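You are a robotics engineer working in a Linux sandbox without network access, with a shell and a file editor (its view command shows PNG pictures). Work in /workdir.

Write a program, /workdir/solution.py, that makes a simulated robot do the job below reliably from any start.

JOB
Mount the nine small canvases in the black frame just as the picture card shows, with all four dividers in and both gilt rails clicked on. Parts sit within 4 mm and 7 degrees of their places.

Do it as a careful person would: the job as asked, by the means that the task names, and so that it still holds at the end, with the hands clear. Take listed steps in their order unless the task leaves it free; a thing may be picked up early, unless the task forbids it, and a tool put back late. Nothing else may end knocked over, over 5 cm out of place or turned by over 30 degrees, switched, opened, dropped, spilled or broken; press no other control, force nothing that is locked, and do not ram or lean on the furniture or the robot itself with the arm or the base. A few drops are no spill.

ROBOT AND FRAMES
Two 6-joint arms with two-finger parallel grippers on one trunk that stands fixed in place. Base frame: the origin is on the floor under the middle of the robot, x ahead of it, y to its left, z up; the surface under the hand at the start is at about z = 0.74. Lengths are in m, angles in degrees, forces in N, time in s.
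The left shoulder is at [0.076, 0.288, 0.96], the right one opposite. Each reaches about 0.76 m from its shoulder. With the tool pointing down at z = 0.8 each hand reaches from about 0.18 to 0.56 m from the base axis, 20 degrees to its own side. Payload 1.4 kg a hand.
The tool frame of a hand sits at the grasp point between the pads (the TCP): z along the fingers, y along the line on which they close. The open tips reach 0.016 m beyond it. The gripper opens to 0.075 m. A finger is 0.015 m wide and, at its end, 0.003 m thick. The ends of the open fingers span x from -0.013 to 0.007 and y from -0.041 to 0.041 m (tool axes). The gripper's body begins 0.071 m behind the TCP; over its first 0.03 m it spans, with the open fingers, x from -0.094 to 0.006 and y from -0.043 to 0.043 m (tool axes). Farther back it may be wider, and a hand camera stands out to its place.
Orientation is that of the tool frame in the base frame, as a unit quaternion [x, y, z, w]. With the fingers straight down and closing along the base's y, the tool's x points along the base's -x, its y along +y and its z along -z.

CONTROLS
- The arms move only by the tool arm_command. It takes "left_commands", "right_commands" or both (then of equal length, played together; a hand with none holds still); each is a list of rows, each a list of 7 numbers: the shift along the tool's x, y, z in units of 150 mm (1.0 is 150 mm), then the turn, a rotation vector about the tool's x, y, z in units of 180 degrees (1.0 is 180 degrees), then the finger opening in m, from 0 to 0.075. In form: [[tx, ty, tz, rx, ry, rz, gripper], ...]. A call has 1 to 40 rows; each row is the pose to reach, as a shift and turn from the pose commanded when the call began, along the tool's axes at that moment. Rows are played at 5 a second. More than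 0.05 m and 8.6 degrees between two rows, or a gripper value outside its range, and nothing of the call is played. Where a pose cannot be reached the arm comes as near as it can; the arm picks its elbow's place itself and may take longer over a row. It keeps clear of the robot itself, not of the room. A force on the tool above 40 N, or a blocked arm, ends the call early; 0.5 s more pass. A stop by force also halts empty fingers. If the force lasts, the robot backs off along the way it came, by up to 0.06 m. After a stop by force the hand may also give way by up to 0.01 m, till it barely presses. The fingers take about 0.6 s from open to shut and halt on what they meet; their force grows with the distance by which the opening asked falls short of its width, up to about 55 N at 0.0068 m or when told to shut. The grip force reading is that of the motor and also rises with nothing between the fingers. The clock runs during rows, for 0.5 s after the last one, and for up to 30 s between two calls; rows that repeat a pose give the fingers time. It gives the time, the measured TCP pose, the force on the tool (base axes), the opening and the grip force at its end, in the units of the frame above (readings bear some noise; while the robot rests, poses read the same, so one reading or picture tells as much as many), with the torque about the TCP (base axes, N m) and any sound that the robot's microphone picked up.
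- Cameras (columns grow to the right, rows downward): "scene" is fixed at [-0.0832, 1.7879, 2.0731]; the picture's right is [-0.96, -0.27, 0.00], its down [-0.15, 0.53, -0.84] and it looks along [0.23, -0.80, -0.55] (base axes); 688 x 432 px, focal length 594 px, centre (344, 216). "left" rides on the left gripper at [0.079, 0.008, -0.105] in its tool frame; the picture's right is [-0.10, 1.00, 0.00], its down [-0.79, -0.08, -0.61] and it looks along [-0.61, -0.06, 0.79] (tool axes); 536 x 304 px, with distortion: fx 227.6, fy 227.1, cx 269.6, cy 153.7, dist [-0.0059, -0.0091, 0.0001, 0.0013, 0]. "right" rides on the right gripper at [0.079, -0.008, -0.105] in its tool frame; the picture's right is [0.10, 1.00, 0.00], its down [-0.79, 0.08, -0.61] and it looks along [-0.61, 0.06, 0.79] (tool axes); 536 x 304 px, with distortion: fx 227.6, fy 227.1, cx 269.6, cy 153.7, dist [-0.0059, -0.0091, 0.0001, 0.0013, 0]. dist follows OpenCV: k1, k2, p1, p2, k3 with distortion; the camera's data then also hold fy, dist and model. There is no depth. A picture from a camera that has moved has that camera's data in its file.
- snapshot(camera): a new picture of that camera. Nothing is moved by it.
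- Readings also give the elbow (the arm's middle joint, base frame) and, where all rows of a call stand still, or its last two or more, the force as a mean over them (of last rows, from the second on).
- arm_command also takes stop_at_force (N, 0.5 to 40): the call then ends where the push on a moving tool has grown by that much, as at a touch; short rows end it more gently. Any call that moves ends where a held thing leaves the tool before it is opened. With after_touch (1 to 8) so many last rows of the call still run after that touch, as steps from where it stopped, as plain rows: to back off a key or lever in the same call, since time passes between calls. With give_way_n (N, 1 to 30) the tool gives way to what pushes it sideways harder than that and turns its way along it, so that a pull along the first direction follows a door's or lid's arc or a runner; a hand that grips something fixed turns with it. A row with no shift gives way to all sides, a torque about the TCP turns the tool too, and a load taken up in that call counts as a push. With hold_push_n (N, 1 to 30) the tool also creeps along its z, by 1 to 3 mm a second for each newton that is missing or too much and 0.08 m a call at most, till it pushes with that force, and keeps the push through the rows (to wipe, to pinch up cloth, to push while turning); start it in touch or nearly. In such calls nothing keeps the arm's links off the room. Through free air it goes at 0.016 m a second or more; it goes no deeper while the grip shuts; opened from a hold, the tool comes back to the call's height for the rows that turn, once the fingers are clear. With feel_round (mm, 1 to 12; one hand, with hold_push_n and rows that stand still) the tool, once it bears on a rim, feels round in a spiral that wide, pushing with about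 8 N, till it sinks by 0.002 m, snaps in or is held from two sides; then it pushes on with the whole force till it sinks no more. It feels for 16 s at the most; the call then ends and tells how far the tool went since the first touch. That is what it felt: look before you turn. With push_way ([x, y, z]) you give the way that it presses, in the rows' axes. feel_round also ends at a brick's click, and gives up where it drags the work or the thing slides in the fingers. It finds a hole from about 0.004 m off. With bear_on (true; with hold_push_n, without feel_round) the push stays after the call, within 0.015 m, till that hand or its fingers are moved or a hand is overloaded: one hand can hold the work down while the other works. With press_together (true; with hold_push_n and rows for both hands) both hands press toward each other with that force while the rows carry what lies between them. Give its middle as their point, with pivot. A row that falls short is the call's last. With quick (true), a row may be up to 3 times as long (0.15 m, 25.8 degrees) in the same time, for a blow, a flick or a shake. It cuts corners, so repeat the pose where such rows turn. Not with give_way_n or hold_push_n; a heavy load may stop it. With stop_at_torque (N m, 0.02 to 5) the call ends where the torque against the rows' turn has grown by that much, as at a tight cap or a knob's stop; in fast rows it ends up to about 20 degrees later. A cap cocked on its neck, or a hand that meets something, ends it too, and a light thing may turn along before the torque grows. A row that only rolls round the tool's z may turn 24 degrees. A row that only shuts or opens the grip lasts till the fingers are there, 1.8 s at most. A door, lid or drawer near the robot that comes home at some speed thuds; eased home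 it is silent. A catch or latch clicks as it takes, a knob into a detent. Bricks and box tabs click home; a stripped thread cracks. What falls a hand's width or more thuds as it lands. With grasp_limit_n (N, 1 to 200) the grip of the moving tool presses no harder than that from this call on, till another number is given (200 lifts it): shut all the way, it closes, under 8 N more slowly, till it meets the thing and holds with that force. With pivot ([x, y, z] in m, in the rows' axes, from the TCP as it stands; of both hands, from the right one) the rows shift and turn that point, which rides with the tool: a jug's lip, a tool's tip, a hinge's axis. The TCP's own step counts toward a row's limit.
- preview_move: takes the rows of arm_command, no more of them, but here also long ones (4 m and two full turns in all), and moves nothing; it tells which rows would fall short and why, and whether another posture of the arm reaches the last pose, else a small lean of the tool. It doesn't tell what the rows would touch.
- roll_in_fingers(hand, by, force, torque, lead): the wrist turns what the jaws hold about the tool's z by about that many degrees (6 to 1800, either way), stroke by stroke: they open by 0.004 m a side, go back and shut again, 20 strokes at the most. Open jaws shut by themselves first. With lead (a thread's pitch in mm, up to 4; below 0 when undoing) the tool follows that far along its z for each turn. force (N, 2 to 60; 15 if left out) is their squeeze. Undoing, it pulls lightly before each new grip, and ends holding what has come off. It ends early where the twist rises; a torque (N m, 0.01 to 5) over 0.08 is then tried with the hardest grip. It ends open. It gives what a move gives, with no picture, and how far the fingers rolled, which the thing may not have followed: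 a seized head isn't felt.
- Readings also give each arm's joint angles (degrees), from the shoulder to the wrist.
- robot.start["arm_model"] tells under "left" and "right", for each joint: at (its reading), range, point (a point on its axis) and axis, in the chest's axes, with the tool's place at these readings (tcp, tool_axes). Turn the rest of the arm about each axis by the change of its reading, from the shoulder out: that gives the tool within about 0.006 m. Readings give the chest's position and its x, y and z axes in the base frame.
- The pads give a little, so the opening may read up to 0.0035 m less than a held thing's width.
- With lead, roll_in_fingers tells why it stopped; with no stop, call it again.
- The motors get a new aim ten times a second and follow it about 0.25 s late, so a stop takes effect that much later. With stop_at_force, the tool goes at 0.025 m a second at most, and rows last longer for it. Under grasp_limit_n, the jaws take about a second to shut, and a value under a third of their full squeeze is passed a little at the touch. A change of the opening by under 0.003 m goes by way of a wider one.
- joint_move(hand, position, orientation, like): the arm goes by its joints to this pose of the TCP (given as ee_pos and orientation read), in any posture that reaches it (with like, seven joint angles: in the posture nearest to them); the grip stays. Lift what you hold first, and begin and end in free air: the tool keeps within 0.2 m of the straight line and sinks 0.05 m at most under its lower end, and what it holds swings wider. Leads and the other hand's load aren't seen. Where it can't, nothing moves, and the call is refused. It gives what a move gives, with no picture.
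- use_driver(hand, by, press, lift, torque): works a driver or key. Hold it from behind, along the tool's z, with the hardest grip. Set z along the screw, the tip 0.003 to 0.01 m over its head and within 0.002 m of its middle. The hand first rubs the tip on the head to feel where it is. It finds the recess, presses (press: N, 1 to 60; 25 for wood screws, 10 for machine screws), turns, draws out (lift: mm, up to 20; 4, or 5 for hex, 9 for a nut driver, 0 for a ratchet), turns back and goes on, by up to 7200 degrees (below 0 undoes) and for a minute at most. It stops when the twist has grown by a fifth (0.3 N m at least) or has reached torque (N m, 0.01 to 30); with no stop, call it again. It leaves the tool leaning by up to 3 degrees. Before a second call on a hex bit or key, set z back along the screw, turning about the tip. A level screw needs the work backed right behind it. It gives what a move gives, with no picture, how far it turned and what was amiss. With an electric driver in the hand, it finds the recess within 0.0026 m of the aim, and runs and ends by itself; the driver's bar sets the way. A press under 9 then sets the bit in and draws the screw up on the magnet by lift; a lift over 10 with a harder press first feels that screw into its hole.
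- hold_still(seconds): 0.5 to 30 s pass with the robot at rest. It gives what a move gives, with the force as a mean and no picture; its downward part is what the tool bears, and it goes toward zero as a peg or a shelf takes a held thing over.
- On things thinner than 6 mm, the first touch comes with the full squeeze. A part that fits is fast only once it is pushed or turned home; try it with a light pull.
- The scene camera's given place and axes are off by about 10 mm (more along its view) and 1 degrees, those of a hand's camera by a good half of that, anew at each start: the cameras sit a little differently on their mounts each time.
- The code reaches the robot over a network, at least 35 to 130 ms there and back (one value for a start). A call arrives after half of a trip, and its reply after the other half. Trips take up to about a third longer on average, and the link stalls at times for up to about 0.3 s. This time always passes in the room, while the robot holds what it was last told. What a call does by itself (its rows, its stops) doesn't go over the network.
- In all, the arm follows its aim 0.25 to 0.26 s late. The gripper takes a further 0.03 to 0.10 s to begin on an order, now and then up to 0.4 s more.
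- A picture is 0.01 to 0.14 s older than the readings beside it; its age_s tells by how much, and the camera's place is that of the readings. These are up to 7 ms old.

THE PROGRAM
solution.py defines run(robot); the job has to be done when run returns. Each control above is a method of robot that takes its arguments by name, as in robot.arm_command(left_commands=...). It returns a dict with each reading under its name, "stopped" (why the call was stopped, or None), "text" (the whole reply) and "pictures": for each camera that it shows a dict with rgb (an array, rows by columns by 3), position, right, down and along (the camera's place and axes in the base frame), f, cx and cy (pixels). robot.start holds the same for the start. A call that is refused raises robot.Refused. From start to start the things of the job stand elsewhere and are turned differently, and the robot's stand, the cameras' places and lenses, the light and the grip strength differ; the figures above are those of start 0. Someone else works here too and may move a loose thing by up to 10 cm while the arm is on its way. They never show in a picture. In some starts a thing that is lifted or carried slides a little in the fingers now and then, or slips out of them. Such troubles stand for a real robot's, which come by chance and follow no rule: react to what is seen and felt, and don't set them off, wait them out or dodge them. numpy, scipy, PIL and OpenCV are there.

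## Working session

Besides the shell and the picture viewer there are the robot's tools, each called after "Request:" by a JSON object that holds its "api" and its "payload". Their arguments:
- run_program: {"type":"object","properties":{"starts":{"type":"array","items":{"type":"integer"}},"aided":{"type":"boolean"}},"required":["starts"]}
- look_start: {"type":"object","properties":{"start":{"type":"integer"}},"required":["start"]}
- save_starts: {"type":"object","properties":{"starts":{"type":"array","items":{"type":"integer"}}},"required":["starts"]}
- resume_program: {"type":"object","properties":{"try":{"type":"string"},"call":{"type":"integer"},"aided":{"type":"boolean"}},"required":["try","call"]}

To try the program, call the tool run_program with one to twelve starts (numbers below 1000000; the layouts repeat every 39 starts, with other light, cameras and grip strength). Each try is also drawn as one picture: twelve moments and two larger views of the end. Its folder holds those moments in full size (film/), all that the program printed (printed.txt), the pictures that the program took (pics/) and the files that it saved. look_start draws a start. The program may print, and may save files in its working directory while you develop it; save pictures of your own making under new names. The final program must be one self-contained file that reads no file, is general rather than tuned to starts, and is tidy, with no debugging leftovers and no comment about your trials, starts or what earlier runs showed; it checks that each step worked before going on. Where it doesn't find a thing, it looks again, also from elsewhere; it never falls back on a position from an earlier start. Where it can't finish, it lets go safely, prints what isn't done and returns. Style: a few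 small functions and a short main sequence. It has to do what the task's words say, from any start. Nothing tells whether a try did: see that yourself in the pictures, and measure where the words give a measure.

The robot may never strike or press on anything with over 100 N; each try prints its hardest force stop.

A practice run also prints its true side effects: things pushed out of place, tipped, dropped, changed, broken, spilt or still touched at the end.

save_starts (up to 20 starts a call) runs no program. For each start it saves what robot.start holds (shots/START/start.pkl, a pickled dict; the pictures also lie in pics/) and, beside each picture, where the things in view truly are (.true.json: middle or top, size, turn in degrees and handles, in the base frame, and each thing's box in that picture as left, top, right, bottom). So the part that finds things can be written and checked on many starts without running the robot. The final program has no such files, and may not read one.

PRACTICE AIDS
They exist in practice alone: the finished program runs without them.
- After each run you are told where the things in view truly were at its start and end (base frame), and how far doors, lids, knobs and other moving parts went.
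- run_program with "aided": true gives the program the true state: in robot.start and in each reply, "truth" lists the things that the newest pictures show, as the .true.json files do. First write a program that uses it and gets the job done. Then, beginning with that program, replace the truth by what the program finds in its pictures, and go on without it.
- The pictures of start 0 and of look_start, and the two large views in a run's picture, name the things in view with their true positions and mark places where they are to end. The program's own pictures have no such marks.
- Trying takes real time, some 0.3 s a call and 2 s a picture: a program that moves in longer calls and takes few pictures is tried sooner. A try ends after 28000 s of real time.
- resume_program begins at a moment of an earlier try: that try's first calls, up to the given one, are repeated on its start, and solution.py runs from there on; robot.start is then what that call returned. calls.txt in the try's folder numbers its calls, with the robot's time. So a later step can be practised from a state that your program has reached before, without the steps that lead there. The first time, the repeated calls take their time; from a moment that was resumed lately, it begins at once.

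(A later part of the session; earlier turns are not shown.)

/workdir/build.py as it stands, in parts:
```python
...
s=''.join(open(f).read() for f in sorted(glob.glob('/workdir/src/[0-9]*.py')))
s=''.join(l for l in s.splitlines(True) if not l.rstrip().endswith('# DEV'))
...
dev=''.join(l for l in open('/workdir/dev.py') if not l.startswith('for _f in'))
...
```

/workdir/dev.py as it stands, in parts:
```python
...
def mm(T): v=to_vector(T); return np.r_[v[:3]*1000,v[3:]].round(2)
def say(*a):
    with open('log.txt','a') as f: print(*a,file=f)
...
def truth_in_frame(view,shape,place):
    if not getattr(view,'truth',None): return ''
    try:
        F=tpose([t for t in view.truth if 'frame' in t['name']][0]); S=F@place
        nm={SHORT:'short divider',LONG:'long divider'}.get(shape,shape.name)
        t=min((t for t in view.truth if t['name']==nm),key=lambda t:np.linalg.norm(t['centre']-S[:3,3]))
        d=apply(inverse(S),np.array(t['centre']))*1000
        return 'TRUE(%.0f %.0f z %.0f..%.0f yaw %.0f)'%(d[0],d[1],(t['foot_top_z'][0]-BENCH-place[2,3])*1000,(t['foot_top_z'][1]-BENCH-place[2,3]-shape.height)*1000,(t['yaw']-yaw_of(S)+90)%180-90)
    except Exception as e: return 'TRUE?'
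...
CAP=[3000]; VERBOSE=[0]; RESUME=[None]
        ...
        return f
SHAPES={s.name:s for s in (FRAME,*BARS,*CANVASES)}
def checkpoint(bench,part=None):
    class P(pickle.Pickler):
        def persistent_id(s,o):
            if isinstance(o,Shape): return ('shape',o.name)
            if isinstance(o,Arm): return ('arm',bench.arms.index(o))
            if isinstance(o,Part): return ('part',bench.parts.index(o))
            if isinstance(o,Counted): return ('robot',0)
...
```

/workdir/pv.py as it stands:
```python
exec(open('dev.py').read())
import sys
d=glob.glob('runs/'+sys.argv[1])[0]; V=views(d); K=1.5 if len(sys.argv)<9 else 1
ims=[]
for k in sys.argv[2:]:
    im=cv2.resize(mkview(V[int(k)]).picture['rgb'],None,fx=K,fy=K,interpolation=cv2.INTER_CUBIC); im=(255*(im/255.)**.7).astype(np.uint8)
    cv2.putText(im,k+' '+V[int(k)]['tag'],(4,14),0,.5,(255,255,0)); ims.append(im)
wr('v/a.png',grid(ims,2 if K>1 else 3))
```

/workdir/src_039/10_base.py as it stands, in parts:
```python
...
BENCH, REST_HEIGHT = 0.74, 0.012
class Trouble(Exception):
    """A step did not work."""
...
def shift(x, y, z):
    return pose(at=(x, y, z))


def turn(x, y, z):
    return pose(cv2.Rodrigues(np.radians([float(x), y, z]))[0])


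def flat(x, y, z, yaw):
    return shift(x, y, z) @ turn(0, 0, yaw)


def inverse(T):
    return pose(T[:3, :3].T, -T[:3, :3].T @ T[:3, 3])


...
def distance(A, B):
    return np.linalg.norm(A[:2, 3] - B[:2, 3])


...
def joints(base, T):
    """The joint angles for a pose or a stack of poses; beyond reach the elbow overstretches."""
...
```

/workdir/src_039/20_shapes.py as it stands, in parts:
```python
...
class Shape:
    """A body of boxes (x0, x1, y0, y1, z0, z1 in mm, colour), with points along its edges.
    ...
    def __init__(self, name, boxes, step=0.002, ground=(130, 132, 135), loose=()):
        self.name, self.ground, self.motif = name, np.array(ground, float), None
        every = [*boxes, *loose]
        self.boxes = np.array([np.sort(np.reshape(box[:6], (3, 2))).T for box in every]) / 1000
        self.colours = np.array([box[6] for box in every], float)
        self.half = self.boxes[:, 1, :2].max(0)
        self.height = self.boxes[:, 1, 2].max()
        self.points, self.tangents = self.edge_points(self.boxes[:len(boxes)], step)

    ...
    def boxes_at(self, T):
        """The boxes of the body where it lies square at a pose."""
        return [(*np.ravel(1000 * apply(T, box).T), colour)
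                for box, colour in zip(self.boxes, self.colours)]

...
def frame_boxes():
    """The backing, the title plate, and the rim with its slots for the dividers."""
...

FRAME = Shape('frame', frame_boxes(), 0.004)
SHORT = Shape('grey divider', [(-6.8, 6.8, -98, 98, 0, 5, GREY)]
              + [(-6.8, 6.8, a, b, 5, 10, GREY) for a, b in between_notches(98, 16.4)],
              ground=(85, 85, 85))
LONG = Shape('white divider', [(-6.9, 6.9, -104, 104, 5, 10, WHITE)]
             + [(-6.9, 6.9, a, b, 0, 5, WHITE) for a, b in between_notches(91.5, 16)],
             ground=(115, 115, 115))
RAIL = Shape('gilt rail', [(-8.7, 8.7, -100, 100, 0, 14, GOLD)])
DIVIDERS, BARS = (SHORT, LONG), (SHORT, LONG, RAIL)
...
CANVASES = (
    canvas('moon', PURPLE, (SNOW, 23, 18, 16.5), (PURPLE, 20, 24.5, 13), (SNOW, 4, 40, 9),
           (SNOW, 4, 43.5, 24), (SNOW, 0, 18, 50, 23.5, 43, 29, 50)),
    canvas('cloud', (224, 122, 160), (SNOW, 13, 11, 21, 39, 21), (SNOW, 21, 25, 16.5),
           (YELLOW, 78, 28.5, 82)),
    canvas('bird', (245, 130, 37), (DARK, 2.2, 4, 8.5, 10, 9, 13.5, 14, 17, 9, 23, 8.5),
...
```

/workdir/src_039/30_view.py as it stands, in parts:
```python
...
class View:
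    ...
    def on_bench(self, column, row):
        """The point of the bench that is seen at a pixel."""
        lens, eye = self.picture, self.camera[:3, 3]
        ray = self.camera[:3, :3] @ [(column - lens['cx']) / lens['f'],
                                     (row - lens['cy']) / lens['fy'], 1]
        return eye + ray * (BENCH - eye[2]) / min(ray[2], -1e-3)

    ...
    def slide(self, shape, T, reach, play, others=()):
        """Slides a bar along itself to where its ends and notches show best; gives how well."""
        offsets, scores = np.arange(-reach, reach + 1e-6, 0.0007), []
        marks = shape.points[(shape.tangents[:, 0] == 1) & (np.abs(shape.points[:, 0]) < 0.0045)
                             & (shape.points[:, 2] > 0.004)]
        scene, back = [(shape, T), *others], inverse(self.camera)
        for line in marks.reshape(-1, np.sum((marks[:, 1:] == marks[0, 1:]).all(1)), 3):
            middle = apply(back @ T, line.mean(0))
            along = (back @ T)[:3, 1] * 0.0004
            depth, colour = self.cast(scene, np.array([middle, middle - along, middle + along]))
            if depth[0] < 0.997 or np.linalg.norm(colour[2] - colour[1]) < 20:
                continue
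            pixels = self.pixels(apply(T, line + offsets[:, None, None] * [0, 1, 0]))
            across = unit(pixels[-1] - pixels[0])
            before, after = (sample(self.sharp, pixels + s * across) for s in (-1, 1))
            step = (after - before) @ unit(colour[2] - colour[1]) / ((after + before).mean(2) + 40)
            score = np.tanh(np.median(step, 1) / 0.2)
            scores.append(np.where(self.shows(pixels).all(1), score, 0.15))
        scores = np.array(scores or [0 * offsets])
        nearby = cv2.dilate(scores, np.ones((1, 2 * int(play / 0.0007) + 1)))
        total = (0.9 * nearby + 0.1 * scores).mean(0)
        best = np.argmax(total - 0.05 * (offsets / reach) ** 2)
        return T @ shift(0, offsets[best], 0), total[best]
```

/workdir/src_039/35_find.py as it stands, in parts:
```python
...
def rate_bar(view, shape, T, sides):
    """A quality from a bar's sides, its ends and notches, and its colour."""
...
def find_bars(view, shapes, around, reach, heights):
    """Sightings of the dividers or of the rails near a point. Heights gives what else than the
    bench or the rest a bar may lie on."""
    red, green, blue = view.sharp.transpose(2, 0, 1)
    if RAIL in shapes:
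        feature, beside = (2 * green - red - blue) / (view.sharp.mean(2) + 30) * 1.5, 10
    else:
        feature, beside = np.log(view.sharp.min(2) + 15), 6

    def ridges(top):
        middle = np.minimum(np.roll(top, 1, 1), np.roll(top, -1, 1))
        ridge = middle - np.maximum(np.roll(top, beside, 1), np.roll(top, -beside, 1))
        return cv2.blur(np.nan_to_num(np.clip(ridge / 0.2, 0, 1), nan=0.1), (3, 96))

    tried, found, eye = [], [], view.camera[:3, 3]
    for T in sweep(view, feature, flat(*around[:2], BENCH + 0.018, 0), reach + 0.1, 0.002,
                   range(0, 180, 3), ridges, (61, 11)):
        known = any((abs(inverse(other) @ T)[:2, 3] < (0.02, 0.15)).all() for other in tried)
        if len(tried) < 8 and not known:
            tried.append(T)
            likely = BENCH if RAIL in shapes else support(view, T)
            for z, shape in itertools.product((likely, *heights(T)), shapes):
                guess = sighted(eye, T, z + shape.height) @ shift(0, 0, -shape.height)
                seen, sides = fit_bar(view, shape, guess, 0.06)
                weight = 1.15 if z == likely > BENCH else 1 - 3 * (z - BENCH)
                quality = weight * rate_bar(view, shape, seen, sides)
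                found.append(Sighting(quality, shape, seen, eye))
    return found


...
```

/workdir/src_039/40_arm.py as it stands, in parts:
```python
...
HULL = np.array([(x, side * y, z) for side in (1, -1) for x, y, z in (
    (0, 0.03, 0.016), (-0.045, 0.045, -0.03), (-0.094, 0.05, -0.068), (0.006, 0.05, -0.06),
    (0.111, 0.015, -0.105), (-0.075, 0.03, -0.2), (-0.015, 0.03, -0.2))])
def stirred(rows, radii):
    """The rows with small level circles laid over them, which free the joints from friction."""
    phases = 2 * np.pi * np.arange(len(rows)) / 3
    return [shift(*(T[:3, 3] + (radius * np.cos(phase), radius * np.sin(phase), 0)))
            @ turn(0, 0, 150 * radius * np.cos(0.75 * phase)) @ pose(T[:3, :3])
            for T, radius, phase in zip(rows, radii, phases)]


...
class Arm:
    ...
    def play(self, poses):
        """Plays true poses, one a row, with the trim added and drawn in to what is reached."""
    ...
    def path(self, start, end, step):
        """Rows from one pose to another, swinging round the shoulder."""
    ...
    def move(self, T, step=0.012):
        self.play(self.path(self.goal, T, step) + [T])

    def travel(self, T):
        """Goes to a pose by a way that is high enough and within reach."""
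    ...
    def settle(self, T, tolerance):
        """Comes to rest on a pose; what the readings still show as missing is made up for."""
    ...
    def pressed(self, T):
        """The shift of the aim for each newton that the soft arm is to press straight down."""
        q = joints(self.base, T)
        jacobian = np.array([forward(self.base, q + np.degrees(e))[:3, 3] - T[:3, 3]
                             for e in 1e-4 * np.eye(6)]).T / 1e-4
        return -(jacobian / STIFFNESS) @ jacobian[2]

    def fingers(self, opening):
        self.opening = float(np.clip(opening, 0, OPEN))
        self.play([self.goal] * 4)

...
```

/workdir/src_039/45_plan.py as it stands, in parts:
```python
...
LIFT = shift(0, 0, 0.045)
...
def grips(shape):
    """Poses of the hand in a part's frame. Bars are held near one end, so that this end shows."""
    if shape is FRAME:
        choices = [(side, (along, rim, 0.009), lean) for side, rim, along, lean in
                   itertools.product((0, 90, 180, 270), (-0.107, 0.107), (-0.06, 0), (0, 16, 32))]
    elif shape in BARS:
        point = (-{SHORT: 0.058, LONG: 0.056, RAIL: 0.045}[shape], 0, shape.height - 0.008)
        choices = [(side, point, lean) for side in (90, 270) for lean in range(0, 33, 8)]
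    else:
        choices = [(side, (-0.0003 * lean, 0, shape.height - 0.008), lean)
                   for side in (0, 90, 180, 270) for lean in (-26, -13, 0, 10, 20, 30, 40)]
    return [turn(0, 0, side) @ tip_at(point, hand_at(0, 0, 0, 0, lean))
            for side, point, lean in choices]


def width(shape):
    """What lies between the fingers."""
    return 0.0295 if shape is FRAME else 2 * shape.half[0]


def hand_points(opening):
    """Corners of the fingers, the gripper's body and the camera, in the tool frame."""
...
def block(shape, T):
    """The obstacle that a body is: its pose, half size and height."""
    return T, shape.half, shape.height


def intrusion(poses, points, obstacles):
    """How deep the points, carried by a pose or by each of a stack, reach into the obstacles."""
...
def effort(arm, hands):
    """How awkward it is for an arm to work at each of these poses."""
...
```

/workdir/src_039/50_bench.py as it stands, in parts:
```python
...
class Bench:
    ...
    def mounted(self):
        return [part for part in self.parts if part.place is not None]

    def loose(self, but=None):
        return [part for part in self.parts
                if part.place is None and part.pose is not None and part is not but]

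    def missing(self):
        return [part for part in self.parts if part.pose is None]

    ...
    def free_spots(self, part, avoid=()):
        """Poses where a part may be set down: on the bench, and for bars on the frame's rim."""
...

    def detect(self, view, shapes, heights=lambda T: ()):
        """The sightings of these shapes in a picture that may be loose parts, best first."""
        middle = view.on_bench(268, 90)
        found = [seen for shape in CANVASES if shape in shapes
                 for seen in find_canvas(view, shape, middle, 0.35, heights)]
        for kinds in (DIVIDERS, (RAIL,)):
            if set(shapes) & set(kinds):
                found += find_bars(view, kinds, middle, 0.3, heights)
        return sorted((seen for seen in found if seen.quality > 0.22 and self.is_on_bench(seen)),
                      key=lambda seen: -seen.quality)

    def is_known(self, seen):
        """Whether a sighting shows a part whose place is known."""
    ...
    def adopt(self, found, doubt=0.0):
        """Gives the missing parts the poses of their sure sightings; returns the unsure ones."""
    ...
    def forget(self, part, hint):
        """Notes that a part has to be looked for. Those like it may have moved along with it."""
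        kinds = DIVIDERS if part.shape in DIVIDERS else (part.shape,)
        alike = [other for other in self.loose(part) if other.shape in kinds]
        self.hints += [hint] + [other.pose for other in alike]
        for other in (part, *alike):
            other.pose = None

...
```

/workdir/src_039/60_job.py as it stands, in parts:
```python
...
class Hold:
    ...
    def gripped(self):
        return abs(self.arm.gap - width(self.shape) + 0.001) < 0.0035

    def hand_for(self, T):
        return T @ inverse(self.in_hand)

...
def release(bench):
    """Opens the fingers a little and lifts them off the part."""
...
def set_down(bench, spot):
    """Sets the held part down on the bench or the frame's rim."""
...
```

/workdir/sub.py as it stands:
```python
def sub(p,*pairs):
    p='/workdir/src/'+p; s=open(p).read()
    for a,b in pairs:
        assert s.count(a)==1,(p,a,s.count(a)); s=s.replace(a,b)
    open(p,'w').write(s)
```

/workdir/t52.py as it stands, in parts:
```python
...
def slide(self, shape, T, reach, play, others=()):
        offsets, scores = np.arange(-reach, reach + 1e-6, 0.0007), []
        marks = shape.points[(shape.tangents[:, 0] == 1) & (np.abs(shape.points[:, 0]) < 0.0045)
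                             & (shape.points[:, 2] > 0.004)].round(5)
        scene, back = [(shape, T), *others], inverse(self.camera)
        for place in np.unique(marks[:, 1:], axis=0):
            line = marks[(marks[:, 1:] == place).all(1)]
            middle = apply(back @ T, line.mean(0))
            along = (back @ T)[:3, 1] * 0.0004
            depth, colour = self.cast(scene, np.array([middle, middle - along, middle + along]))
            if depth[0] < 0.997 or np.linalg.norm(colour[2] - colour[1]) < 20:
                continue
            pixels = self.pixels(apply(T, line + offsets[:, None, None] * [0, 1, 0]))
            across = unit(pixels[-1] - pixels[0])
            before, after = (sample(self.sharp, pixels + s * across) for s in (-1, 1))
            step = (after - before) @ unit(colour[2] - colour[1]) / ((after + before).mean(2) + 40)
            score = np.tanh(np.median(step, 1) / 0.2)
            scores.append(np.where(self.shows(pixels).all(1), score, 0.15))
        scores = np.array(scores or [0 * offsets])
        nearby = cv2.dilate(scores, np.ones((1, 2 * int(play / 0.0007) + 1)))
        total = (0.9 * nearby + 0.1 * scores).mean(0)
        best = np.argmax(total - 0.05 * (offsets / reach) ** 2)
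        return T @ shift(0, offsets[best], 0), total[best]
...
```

View /workdir/v/a.png

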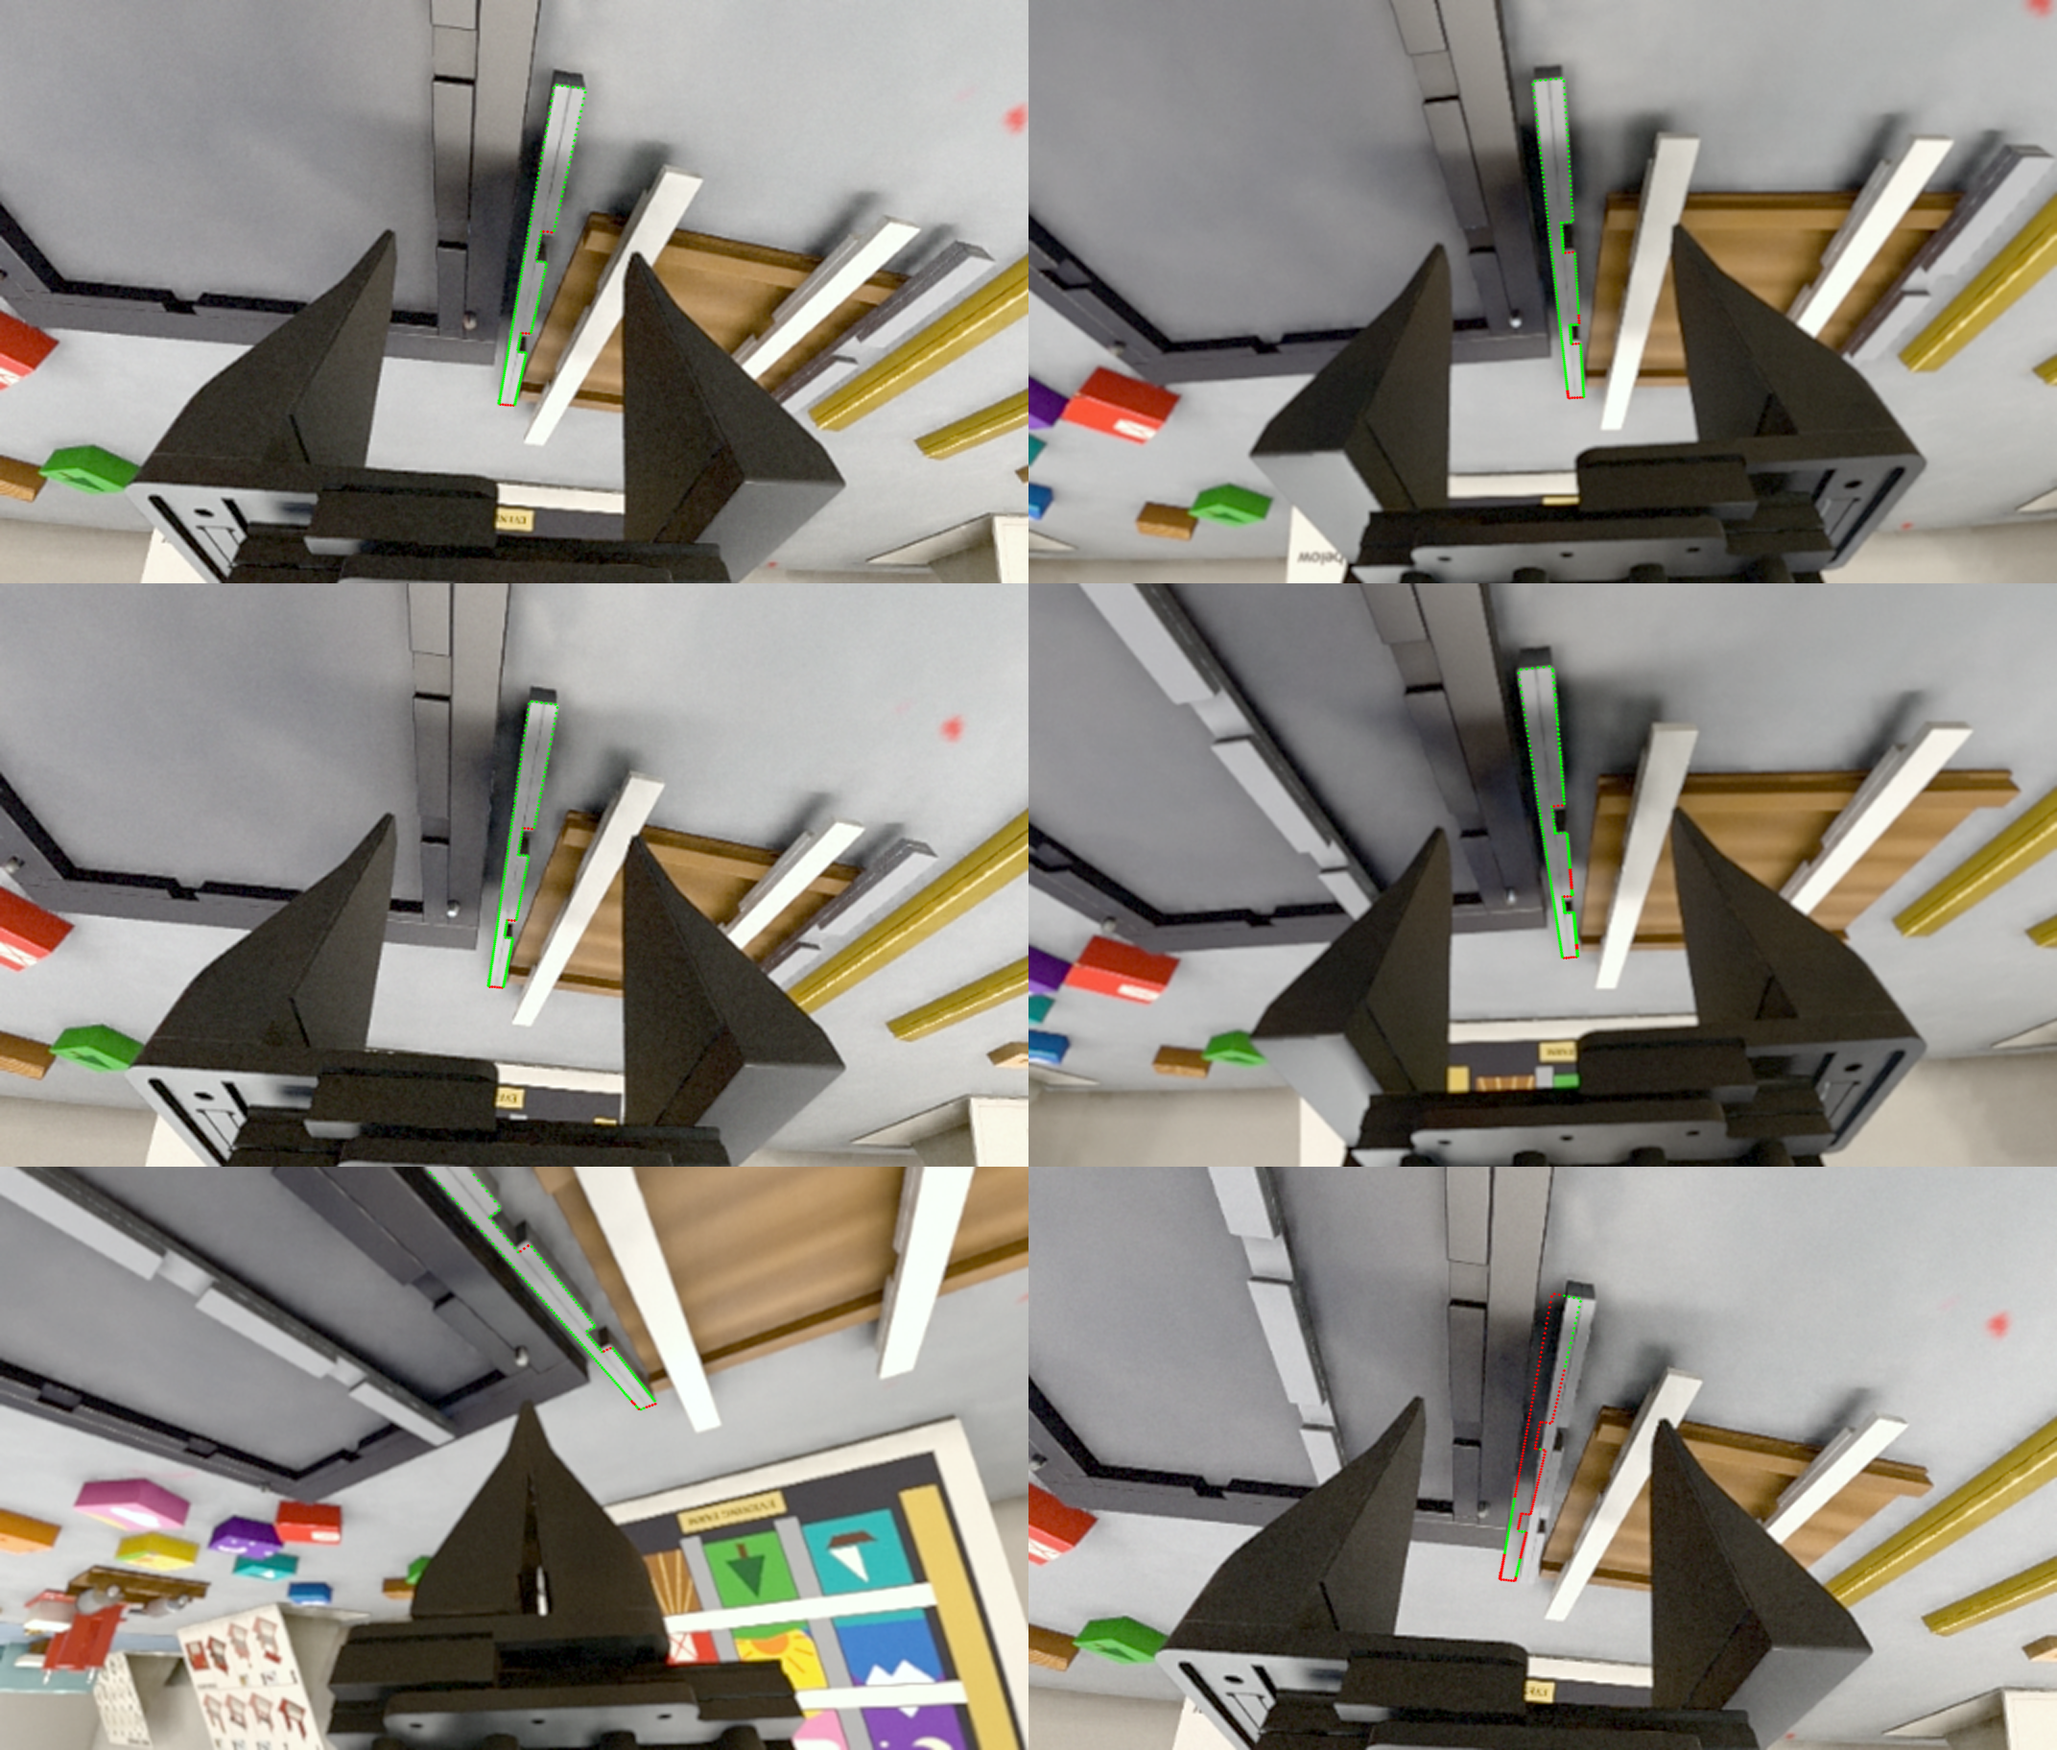

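```bash
cd /workdir && cat sub.py; grep -n "shape is \|shape in \|is RAIL\|is LONG\|is SHORT\|in DIVIDERS\|RAIL in" src/*.py | grep -v "# DEV" | cut -c1-150; grep -h "    gap " runs/03[679]*/log.txt | awk '{print int($2*2)/2}' | sort -n | uniq -c | tr '\n' ';'; echo; grep -h "loose .* ends" runs/03[679]*/log.txt | awk '{print int($2*10)/10}' | sort -n | uniq -c | tr '\n' ';'
```

```text
def sub(p,*pairs):
    p='/workdir/src/'+p; s=open(p).read()
    for a,b in pairs:
        assert s.count(a)==1,(p,a,s.count(a)); s=s.replace(a,b)
    open(p,'w').write(s)
src/20_shapes.py:102:           for k, shape in enumerate(2 * DIVIDERS)]
src/30_view.py:124:        T, swell, most_swell = guess, 0.0, 0.05 if shape in BARS else 1e-5
src/35_find.py:93:    T, _ = view.slide(shape, T, reach, 0.0015 if shape is SHORT else 0.0035, others)
src/35_find.py:105:    right = shown & (golden if shape is RAIL else ~tinted)
src/35_find.py:106:    if shape is LONG:
src/35_find.py:128:    if RAIL in shapes:
src/35_find.py:144:            likely = BENCH if RAIL in shapes else support(view, T)
src/35_find.py:145:            for z, shape in itertools.product((likely, *heights(T)), shapes):
src/35_find.py:157:    for seen in [seen for seen in sightings if seen.shape in DIVIDERS][:4]:
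src/35_find.py:261:                        for shape in CANVASES] for tile in tiles])
src/45_plan.py:18:    if shape is FRAME:
src/45_plan.py:21:    elif shape in BARS:
src/45_plan.py:33:    return 0.0295 if shape is FRAME else 2 * shape.half[0]
src/45_plan.py:92:        at_goals = 2 * effort(arm, hands) + (shape in DIVIDERS) * far / 0.015
src/50_bench.py:38:        self.parts = [Part(shape) for shape in (*DIVIDERS, *DIVIDERS, *CANVASES, RAIL, RAIL)]
src/50_bench.py:74:            (bars if other.shape in BARS else canvases).extend(other.shape.boxes_at(other.place))
src/50_bench.py:98:        points, is_bar = outline(part.shape), part.shape in BARS
src/50_bench.py:215:        found = [seen for shape in CANVASES if shape in shapes
src/50_bench.py:225:        is_bar = seen.shape in BARS
src/50_bench.py:227:            if part.pose is not None and (part.shape in BARS) == is_bar:
src/50_bench.py:239:            part = next((part for part in self.missing() if part.shape is seen.shape), None)
src/50_bench.py:240:            sure = seen.quality > (0.55 if seen.shape in BARS else 0.68) - doubt
src/50_bench.py:245:                on_rest = part.shape in DIVIDERS and abs(height - REST_HEIGHT) < 0.005
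src/50_bench.py:253:        return [seen.pose for seen in found if seen.shape in wanted and not self.is_known(seen)]
src/50_bench.py:279:            if part.shape in DIVIDERS and part.pose[2, 3] < BENCH + 0.007:
src/50_bench.py:284:        kinds = DIVIDERS if part.shape in DIVIDERS else (part.shape,)
src/50_bench.py:285:        alike = [other for other in self.loose(part) if other.shape in kinds]
src/50_bench.py:292:        size = 0.1 if any(part.shape in BARS for part in self.missing()) else 0.07
src/50_bench.py:301:        if any(part.shape in BARS for part in self.missing()):
src/60_job.py:38:        if shape in BARS:
src/60_job.py:76:    if shape in BARS:
src/60_job.py:87:    clear = shape in DIVIDERS and quality > 0.5 and not part.askew
src/60_job.py:89:    others = [other for other in bench.loose(part) if other.shape is kind and kind is not shape]
src/60_job.py:130:    bench.use(arm).opening = OPEN if part.shape in DIVIDERS else opening
src/60_job.py:135:    if part.shape in DIVIDERS:
src/60_job.py:336:                  0.005 * (shape is LONG))
src/60_job.py:377:        if hold.shape in DIVIDERS and 0.2 * rim < height < entered:
src/60_job.py:381:        if hold.shape is RAIL:
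src/60_job.py:432:        motifs.append(motif_turns(view, shape, seen) if shape in CANVASES else np.eye(4)[0])
src/60_job.py:462:        if part.shape is RAIL:
src/60_job.py:478:        if part.shape not in DIVIDERS:
src/60_job.py:484:                confirm(bench, part, place, part.shape is RAIL and bench.clicks == 2)
src/60_job.py:491:    taken = [other.place for other in bench.mounted() if other.shape is part.shape]
src/60_job.py:492:    yaws = (0, 180) if part.shape in BARS else (0,)
src/60_job.py:516:    if cost > 16 and part.shape in CANVASES and part.pose[0, 3] > 0.46 and not aside:
src/60_job.py:538:    no_canvas = all(other.shape in BARS for other in bench.mounted())
      7 0;      4 9;     25 12;    137 12.5;      1 14.5;     15 16.5;     59 17;    183 48.5;    253 49;      1 50.5;
      4 0;      3 0.1;      2 0.3;      1 0.4;      5 0.5;      5 0.6;     11 0.7;     65 0.8;    116 0.9;     43 1;
```

```bash
cd /workdir && sed -n 96,106p src/20_shapes.py; sed -n 236,256p src/50_bench.py; sed -n 280,320p src/50_bench.py; sed -n 174,225p src/60_job.py; sed -n 488,560p src/60_job.py
```

```text
LONG = Shape('white divider', [(-6.9, 6.9, -104, 104, 5, 10, WHITE)]
             + [(-6.9, 6.9, a, b, 0, 5, WHITE) for a, b in between_notches(91.5, 16)],
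             ground=(115, 115, 115))
RAIL = Shape('gilt rail', [(-8.7, 8.7, -100, 100, 0, 14, GOLD)])
DIVIDERS, BARS = (SHORT, LONG), (SHORT, LONG, RAIL)
ON_REST = [(shape, shift(0.044 * k - 0.066, 0, REST_HEIGHT))
           for k, shape in enumerate(2 * DIVIDERS)]
FULL_REST = Shape('rest', [(-85, 85, -70, 70, 0, 12, WOOD)]
                  + [box for shape, T in ON_REST for box in shape.boxes_at(T)], 0.004)

SNOW, DARK, PURPLE, TEAL = (240, 235, 225), (70, 35, 20), (95, 50, 146), (15, 152, 153)
    def adopt(self, found, doubt=0.0):
        """Gives the missing parts the poses of their sure sightings; returns the unsure ones."""
        for seen in found:
            part = next((part for part in self.missing() if part.shape is seen.shape), None)
            sure = seen.quality > (0.55 if seen.shape in BARS else 0.68) - doubt
            if part and sure and not self.is_known(seen):
                beside = [(self.frame, FRAME.half, 1)]
                beside += [(other.pose, other.shape.half, 1) for other in self.loose()]
                height = seen.pose[2, 3] - BENCH
                on_rest = part.shape in DIVIDERS and abs(height - REST_HEIGHT) < 0.005
                part.askew = (intrusion(seen.pose, outline(part.shape), beside) > 0
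                              or (height > 0.005 and not on_rest))
                part.pose, part.just_found = seen.pose, doubt > 0
                if on_rest and not part.askew:
                    self.add_rest(part)
                say('  found', part.shape.name, mm(part.pose), '%.2f' % seen.quality, 'askew' * bool(part.askew))  # DEV
        wanted = [part.shape for part in self.missing()]
        return [seen.pose for seen in found if seen.shape in wanted and not self.is_known(seen)]

    def add_rest(self, divider):
        self.fixed.append((levelled(divider.pose, BENCH), np.array([0.024, 0.075]), REST_HEIGHT))
                self.add_rest(part)

    def forget(self, part, hint):
        """Notes that a part has to be looked for. Those like it may have moved along with it."""
        kinds = DIVIDERS if part.shape in DIVIDERS else (part.shape,)
        alike = [other for other in self.loose(part) if other.shape in kinds]
        self.hints += [hint] + [other.pose for other in alike]
        for other in (part, *alike):
            other.pose = None

    def look_closely(self, T, ways):
        """A close picture of what lies round a pose, not from the ways of earlier ones."""
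        size = 0.1 if any(part.shape in BARS for part in self.missing()) else 0.07
        square = np.array([(x, y, 0) for x in (-1, 1) for y in (-1, 1)])
        points = np.r_[size * square, 0.03 * square, 0.01 * square] + (*T[:2, 3], BENCH + 0.01)
        return self.look_at(points, lambda eyes: sum(3 * (unit(eyes) @ way > 0.94) for way in ways))

    def locate(self):
        """Looks for the missing parts: near the hints first, then all over the bench."""
        TAG[0] = 'locate'  # DEV
        arms, looks = self.arms[::-1], []
        if any(part.shape in BARS for part in self.missing()):
            arms = self.arms
            self.check_frame()
        stations = [(arm, station) for tour in (SURVEY, CLOSER) for arm in arms for station in tour]
        while self.missing():
            shapes = [part.shape for part in self.missing()]
            if self.hints:
                T = self.hints.pop(0)
                earlier = [way for spot, way in looks if distance(spot, T) < 0.05]
                if len(earlier) < 2:
                    view = self.look_closely(T, earlier)
                    looks.append((T, unit(view.camera[:3, 3] - T[:3, 3])))
                    self.hints += self.adopt(self.detect(view, shapes, self.heights_at), 0.14)[:1]
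            elif stations:
                view = self.look_from(*stations.pop(0))
                self.hints = self.adopt(self.detect(view, shapes, self.heights_at))[:2]
            else:
                raise Lost(f'a {shapes[0].name} is not found')
        self.hints = []
    """The free spot on the bench that the held part is most easily set down on."""
    hold = bench.hold
    spots = np.array([T for T in bench.free_spots(hold.part) if T[2, 3] < BENCH + 0.008])
    ways = np.linalg.norm(spots[:, :3, 3] - hold.pose[:3, 3], axis=1)
    return spots[np.argmin(effort(hold.arm, hold.hand_for(spots)) + 5 * ways)]


def set_down(bench, spot):
    """Sets the held part down on the bench or the frame's rim."""
    hold, arm, part = bench.hold, bench.hold.arm, bench.hold.part
    TAG[0] = 'set down ' + hold.shape.name  # DEV
    arm.travel(hold.hand_for(LIFT @ spot))
    if spot[2, 3] > BENCH + 0.008:
        place = inverse(bench.frame) @ spot
        if not line_up(bench, shift(0, 0, 0.008) @ place, 0.002):
            bench.find_frame_again(arm)
            set_down(bench, best_spot(bench))
            return
        spot = bench.frame @ place
    else:
        arm.settle(hold.hand_for(shift(0, 0, 0.008) @ spot), 0.003)
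    down = hold.hand_for(spot)
    press = shift(*arm.pressed(down))
    rows = arm.path(arm.goal, press @ press @ down, 0.002)
    arm.play(stirred(rows, [0.003] * len(rows)) + [press @ down] * 2)
    say('   set down', mm(inverse(spot) @ hold.pose))  # DEV
    too_high = hold.pose[2, 3] > spot[2, 3] + 0.008
    release(bench)
    part.pose, part.askew, part.misses = levelled(part.pose, spot[2, 3]), False, 0
    if too_high:
        bench.fixed.append((levelled(spot, BENCH), np.array([0.01, 0.01]), 0.005))
        bench.forget(part, spot)


def let_go(bench):
    """After trouble: sets down what is still held and lifts the empty hand. A part that was in
    the fingers has to be looked for."""
    hold = bench.hold
    if hold and hold.gripped:
        with contextlib.suppress(Trouble, Lost):
            hold.arm.move(hold.arm.within(LIFT @ hold.arm.goal))
            set_down(bench, best_spot(bench))
    if bench.hold:
        bench.forget(hold.part, hold.pose)
        with contextlib.suppress(Trouble):
            release(bench)
    for arm in bench.busy:
        with contextlib.suppress(Trouble):
            arm.move(arm.within(shift(0, 0, max(BENCH + 0.1 - arm.hand[2, 3], 0)) @ arm.hand))


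# ---------------------------------------------------------------- bringing things within reach

def open_places(bench, part):
    """The places in the frame that are open for a part."""
    taken = [other.place for other in bench.mounted() if other.shape is part.shape]
    yaws = (0, 180) if part.shape in BARS else (0,)
    return [place @ turn(0, 0, yaw) for place in bench.places[part.shape] for yaw in yaws
            if all(distance(place, other) > 0.01 for other in taken)]


def plan(bench, part, goals, spots):
    obstacles = bench.obstacles(part)
    if part.pose[2, 3] < BENCH + 0.004:
        obstacles.append(block(FRAME, bench.frame))
    return plan_hop(bench.arms, part.shape, part.pose, goals, spots, obstacles, part.failures)


def advance(bench, part, clear_of=()):
    """Moves a part once: into its place, or to where it lies flat, can be taken better or is
    clear of the frame's way."""
    checkpoint(bench, part)  # DEV
    bench.current, part.moves = part, part.moves + 1
    if part.moves > 24:
        raise Lost(f'a {part.shape.name} does not go into its place')
    spots, places = bench.free_spots(part, clear_of), open_places(bench, part)
    aside = part.askew or len(clear_of)
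    goals, stops = (spots, []) if aside else ([bench.frame @ place for place in places], spots)
    cost, arm, grip, target, final = plan(bench, part, goals, stops)
    say('%.0f' % max(a.reply['time_s'] for a in bench.arms), 'PLAN', part.shape.name, '%.1f' % cost, arm.name, 'side %.0f lean %.0f' % (yaw_of(grip), 180 - tilt_of(grip)), mm(part.pose)[[0, 1, 2, 5]].round(), mm(target)[[0, 1, 2, 5]].round(), final and not aside, 'askew' * bool(part.askew))  # DEV
    if cost > 16 and part.shape in CANVASES and part.pose[0, 3] > 0.46 and not aside:
        fetch(bench, part)
    elif cost == np.inf:
        raise Lost(f'no way is found to move a {part.shape.name}')
    elif pick(bench, arm, part, grip):
        if aside or not final:
            set_down(bench, target)
        else:
            mount(bench, min(places, key=lambda T: np.abs(bench.frame @ T - target).sum()))


def next_part(bench):
    """What lies askew; then grey dividers, white ones, the canvases from near to far, rails."""
    def rank(part):
        return (not part.askew, {SHORT: 0, LONG: 1, RAIL: 3}.get(part.shape, 2),
                part is not bench.current, np.linalg.norm(part.pose[:3, 3] - bench.right.base))
    return min(bench.loose(), key=rank)


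def next_step(bench):
    """Moves a part, or the frame: till it holds a canvas, it is kept where both arms work well."""
    part, way, blocking = next_part(bench), None, []
    no_canvas = all(other.shape in BARS for other in bench.mounted())
    if no_canvas and bench.slides < 8 and not part.askew:
        way, blocking = way_for_frame(bench)
    if way is None:
        advance(bench, part)
    elif blocking:
        say('CLEAR', mm(bench.frame), mm(way[-1]), [part.shape.name for part in blocking])  # DEV
        advance(bench, min(blocking, key=lambda part: part.pose[1, 3]), way)
    else:
        say('DRAW', mm(bench.frame), mm(way[-1]))  # DEV
        bench.current, bench.slides = None, bench.slides + 1
        slide_frame(bench, way[-1])


def prepare(bench):
    for arm in bench.arms:
        bench.calibrate(arm)
    bench.read_card()
    bench.survey()


def assemble(bench):
    for _ in range(200):
```

```bash
cd /workdir && python3 - <<'E'
from sub import sub
sub('20_shapes.py',
("        self.name, self.ground, self.motif = name, np.array(ground, float), None\n",
 "        self.name, self.ground, self.motif = name, np.array(ground, float), None\n        self.upright, self.tipped = self, 0\n"),
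("FRAME = Shape('frame', frame_boxes(), 0.004)\n",
'''def on_side(bar, way):
    """The bar as it lies when it has tipped over toward its x (way 1) or away from it (-1)."""
    T = shift(-way * bar.height / 2, 0, bar.half[0]) @ turn(0, 90 * way, 0)
    shape = Shape(f'tipped {bar.name}', bar.boxes_at(T), ground=bar.ground)
    shape.upright, shape.tipped = bar, way
    return shape


FRAME = Shape('frame', frame_boxes(), 0.004)
'''),
("DIVIDERS, BARS = (SHORT, LONG), (SHORT, LONG, RAIL)\n",
 "DIVIDERS = (SHORT, LONG)\nBARS = (*DIVIDERS, RAIL, *(on_side(bar, way) for bar in (*DIVIDERS, RAIL) for way in (1, -1)))\n"))
sub('30_view.py',
("                             & (shape.points[:, 2] > 0.004)]\n","                             & (shape.points[:, 2] > 0.004)].round(5)\n"),
("        for line in marks.reshape(-1, np.sum((marks[:, 1:] == marks[0, 1:]).all(1)), 3):\n",
 "        for mark in np.unique(marks[:, 1:], axis=0):\n            line = marks[(marks[:, 1:] == mark).all(1)]\n"))
sub('35_find.py',
("0.0015 if shape is SHORT else 0.0035","0.0015 if shape.upright is SHORT else 0.0035"),
("(golden if shape is RAIL else ~tinted)","(golden if shape.upright is RAIL else ~tinted)"),
("    if shape is LONG:\n","    if shape.upright is LONG:\n"),
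("quality = weight * rate_bar(view, shape, seen, sides)","quality = weight * rate_bar(view, shape, seen, sides) - 0.08 * abs(shape.tipped)"))
sub('45_plan.py',
("        point = (-{SHORT: 0.058, LONG: 0.056, RAIL: 0.045}[shape], 0, shape.height - 0.008)\n",
 "        point = (-{SHORT: 0.058, LONG: 0.056, RAIL: 0.045}[shape.upright], 0, shape.height - 0.008)\n"))
sub('50_bench.py',
('''    def detect(self, view, shapes, heights=lambda T: ()):
        """The sightings of these shapes in a picture that may be loose parts, best first."""
        middle = view.on_bench(268, 90)
''','''    def detect(self, view, shapes, strays=False):
        """The sightings of these shapes in a picture that may be loose parts, best first. Strays
        may lie on other things or on their side."""
        middle, heights = view.on_bench(268, 90), self.heights_at if strays else lambda T: ()
'''),
("                found += find_bars(view, kinds, middle, 0.3, heights)\n",
 "                bars = [bar for bar in BARS if bar.upright in kinds] if strays else kinds\n                found += find_bars(view, bars, middle, 0.3, heights)\n"),
("            part = next((part for part in self.missing() if part.shape is seen.shape), None)\n",
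 "            part = next((part for part in self.missing() if part.shape is seen.shape.upright), None)\n"),
("                part.pose, part.just_found = seen.pose, doubt > 0\n",
 "                part.shape, part.pose, part.just_found = seen.shape, seen.pose, doubt > 0\n"),
("        return [seen.pose for seen in found if seen.shape in wanted and not self.is_known(seen)]\n",
 "        return [seen.pose for seen in found\n                if seen.shape.upright in wanted and not self.is_known(seen)]\n"),
("        kinds = DIVIDERS if part.shape in DIVIDERS else (part.shape,)\n",
 "        part.shape = part.shape.upright\n        kinds = DIVIDERS if part.shape in DIVIDERS else (part.shape,)\n"),
("self.adopt(self.detect(view, shapes, self.heights_at), 0.14)[:1]","self.adopt(self.detect(view, shapes, strays=True), 0.14)[:1]"),
("self.adopt(self.detect(view, shapes, self.heights_at))[:2]","self.adopt(self.detect(view, shapes, strays=True))[:2]"))
sub('60_job.py',
("return abs(self.arm.gap - width(self.shape) + 0.001) < 0.0035","return -0.003 < self.arm.gap - width(self.shape) < 0.0018"),
("def let_go(bench):\n",'''def roll_upright(bench):
    """Tilts a held bar that lay on its side past its balance, sets its edge on the bench and
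    draws the fingers away, so that it comes to lie on its underside."""
    hold, arm, part = bench.hold, bench.hold.arm, bench.hold.part
    TAG[0] = 'roll ' + hold.shape.name  # DEV
    way, opening = -hold.shape.tipped, width(hold.shape) + 0.004
    edge = shift(way * hold.shape.half[0], 0, 0)
    spots = np.array([T @ turn(0, 0, yaw) for T in bench.free_spots(part) for yaw in (0, 180)
                      if T[2, 3] < BENCH + 0.008])
    hands = hold.hand_for(spots @ edge @ turn(0, 48 * way, 0) @ inverse(edge))
    drawn_off = spots @ shift(0.02 * way, 0, 0.004) @ np.linalg.inv(spots) @ hands
    obstacles = bench.obstacles(part) + [block(FRAME, bench.frame)]
    points = np.r_[hand_points(opening), HULL]
    costs = sum(effort(arm, T) + 1000 * np.maximum(intrusion(T, points, obstacles) + 0.01, 0)
                for T in (hands, drawn_off))
    k = costs.argmin()
    say('   roll %.1f' % costs[k], mm(spots[k]), joints(arm.base, hands[k]))  # DEV
    if costs[k] == np.inf:
        raise Trouble(f'the {arm.name} arm has no room to turn a bar over')
    arm.travel(LIFT @ hands[k])
    arm.settle(shift(0, 0, 0.008) @ hands[k], 0.003)
    rows = arm.path(arm.goal, shift(*arm.pressed(hands[k])) @ hands[k], 0.002)
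    arm.play(stirred(rows, [0.003] * len(rows)) + [hands[k]] * 2)
    say('   edge down', mm(inverse(hands[k]) @ arm.hand))  # DEV
    arm.fingers(opening)
    arm.move(drawn_off[k], 0.003)
    bench.forget(part, spots[k])
    release(bench)


def let_go(bench):
'''),
("    taken = [other.place for other in bench.mounted() if other.shape is part.shape]\n    yaws = (0, 180) if part.shape in BARS else (0,)\n    return [place @ turn(0, 0, yaw) for place in bench.places[part.shape] for yaw in yaws\n",
 "    shape, yaws = part.shape.upright, (0, 180) if part.shape in BARS else (0,)\n    taken = [other.place for other in bench.mounted() if other.shape is shape]\n    return [place @ turn(0, 0, yaw) for place in bench.places[shape] for yaw in yaws\n"),
("    aside = part.askew or len(clear_of)\n","    aside = part.askew or part.shape.tipped or len(clear_of)\n"),
("        if aside or not final:\n            set_down(bench, target)\n","        if part.shape.tipped and not part.askew:\n            roll_upright(bench)\n        elif aside or not final:\n            set_down(bench, target)\n"),
("RAIL: 3}.get(part.shape, 2)","RAIL: 3}.get(part.shape.upright, 2)"))
d=open('dev.py').read()
d=d.replace("SHAPES={s.name:s for s in (FRAME,*BARS,*CANVASES)}","SHAPES={s.name+str(s.tipped or ''):s for s in (FRAME,*BARS,*CANVASES)}").replace("return ('shape',o.name)","return ('shape',o.name+str(o.tipped or ''))")
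d=d.replace(".get(shape,shape.name)",".get(shape.upright,shape.upright.name)")
open('dev.py','w').write(d)
E
python3 build.py; cat > solution.py <<'E'
exec(open('/workdir/dev.py').read())
RESUME[0]='039_start120/state_118.pkl'
CAP[0]=700
_restore=restore
def restore(robot,path):
    b=_restore(robot,path)
    p=min(b.loose(),key=lambda p:distance(p.pose,flat(.48,0,0,0))); b.forget(p,p.pose); return b
E
```

```text
2038 lines; longest 100 over 100: 0
```

Request:
{"api": "resume_program", "payload": {"try": "039_start120", "call": 118, "aided": true}}

```text
start 120: the program ran to its end; ended at 473 s after 96 calls; force stops 0; side effects: none; picture: runs/040_start120/film.png
truly, at the start (base frame, m): floater frame middle [0.538, -0.135, 0.751], turned -90.0 degrees; short divider middle [0.518, 0.161, 0.757], turned -96.0 degrees; long divider middle [0.513, 0.117, 0.757], turned -96.0 degrees; short divider middle [0.509, 0.073, 0.757], turned -96.0 degrees; long divider middle [0.505, 0.029, 0.757], turned -96.0 degrees; moon canvas middle [0.542, -0.386, 0.751], turned 94.0 degrees; cloud canvas middle [0.448, -0.37, 0.751], turned -33.0 degrees; bird canvas middle [0.395, -0.524, 0.751], turned 69.0 degrees; mountain canvas middle [0.718, -0.571, 0.751], turned -134.0 degrees; sun canvas middle [0.503, -0.494, 0.751], turned -105.0 degrees; barn canvas middle [0.56, -0.309, 0.751], turned 125.0 degrees; lake canvas middle [0.602, -0.47, 0.751], turned -1.0 degrees; tree canvas middle [0.752, -0.354, 0.751], turned -67.0 degrees; field canvas middle [0.795, -0.458, 0.751], turned -36.0 degrees; gilt rail middle [0.476, 0.223, 0.747], turned -96.0 degrees; gilt rail middle [0.509, 0.341, 0.747], turned -104.0 degrees
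truly, at the end (base frame, m): floater frame middle [0.408, -0.137, 0.751], turned -90.0 degrees; short divider middle [0.517, 0.161, 0.757], turned -96.0 degrees; long divider middle [0.513, 0.117, 0.757], turned -96.0 degrees; short divider middle [0.478, -0.002, 0.747], turned -90.0 degrees; long divider middle [0.504, 0.03, 0.757], turned -96.0 degrees; moon canvas middle [0.542, -0.386, 0.751], turned 94.0 degrees; cloud canvas middle [0.448, -0.37, 0.751], turned -33.0 degrees; bird canvas middle [0.395, -0.524, 0.751], turned 69.0 degrees; mountain canvas middle [0.718, -0.571, 0.751], turned -134.0 degrees; sun canvas middle [0.503, -0.494, 0.751], turned -105.0 degrees; barn canvas middle [0.56, -0.309, 0.751], turned 125.0 degrees; lake canvas middle [0.602, -0.47, 0.751], turned -1.0 degrees; tree canvas middle [0.752, -0.354, 0.751], turned -67.0 degrees; field canvas middle [0.795, -0.458, 0.751], turned -36.0 degrees; gilt rail middle [0.476, 0.223, 0.747], turned -96.0 degrees; gilt rail middle [0.509, 0.341, 0.747], turned -104.0 degrees
A step is taken again: the fingers missed the tipped grey divider
Stopped: a grey divider is not found
Not mounted: grey divider, white divider, grey divider, tipped white divider, moon canvas, cloud canvas, bird canvas, mountain canvas, sun canvas, barn canvas, lake canvas, tree canvas, field canvas, gilt rail, gilt rail. Rails clicked on: 0.
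```

```bash
cd /workdir && cut -c1-200 runs/040_start120/log.txt | head -60; python3 pv.py 040_start120 0 1 2 3 4 5 6 7 8
```

```text
    frame 0.85 [-12.88  -3.76  -3.19  -0.09   0.31  -1.05]
  found white divider [506.71  38.13 754.12   0.04   0.04  84.31] 1.07 
  found white divider [515.32 126.71 754.59   0.12  -0.25  84.29] 0.80 
  found tipped grey divider [480.08   1.13 746.03  -0.11  -0.04  89.9 ] 0.74 askew
  found grey divider [518.72 159.58 751.35   0.15   0.04  84.98] 1.00 
CHECKPOINT 126 tipped grey divider
256 PLAN tipped grey divider 0.3 left side -90 lean 8 [480.   1. 746.  90.] [ 299. -118.  756.    0.] False askew
    loose 0.86 [-6.73  4.13 -0.01  0.04  0.02  0.57] ends 0.90 T(4 -2 -6 tilt 90/0) n 3
      settle [-0.79  0.58 -1.61  0.1   0.27  0.12]
      settle [ 0.73 -0.14  0.54 -0.13 -0.07 -0.01]
    gap 0.0
  TROUBLE the fingers missed the tipped grey divider
    frame 0.48 [ 7.48 -0.11  6.84 -0.31 -0.47  0.71]
    frame 0.82 [12.39  4.37  2.9   0.11 -0.25  1.12]
  found white divider [517.25 115.97 751.73  -0.11  -0.13  84.62] 1.01 
  found grey divider [519.92 159.84 751.95   0.08   0.08  84.89] 0.85 
  found tipped white divider [417.1   -6.22 739.78  -0.01  -0.01  90.66] 0.55 
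END cpu 73 calls 214
```

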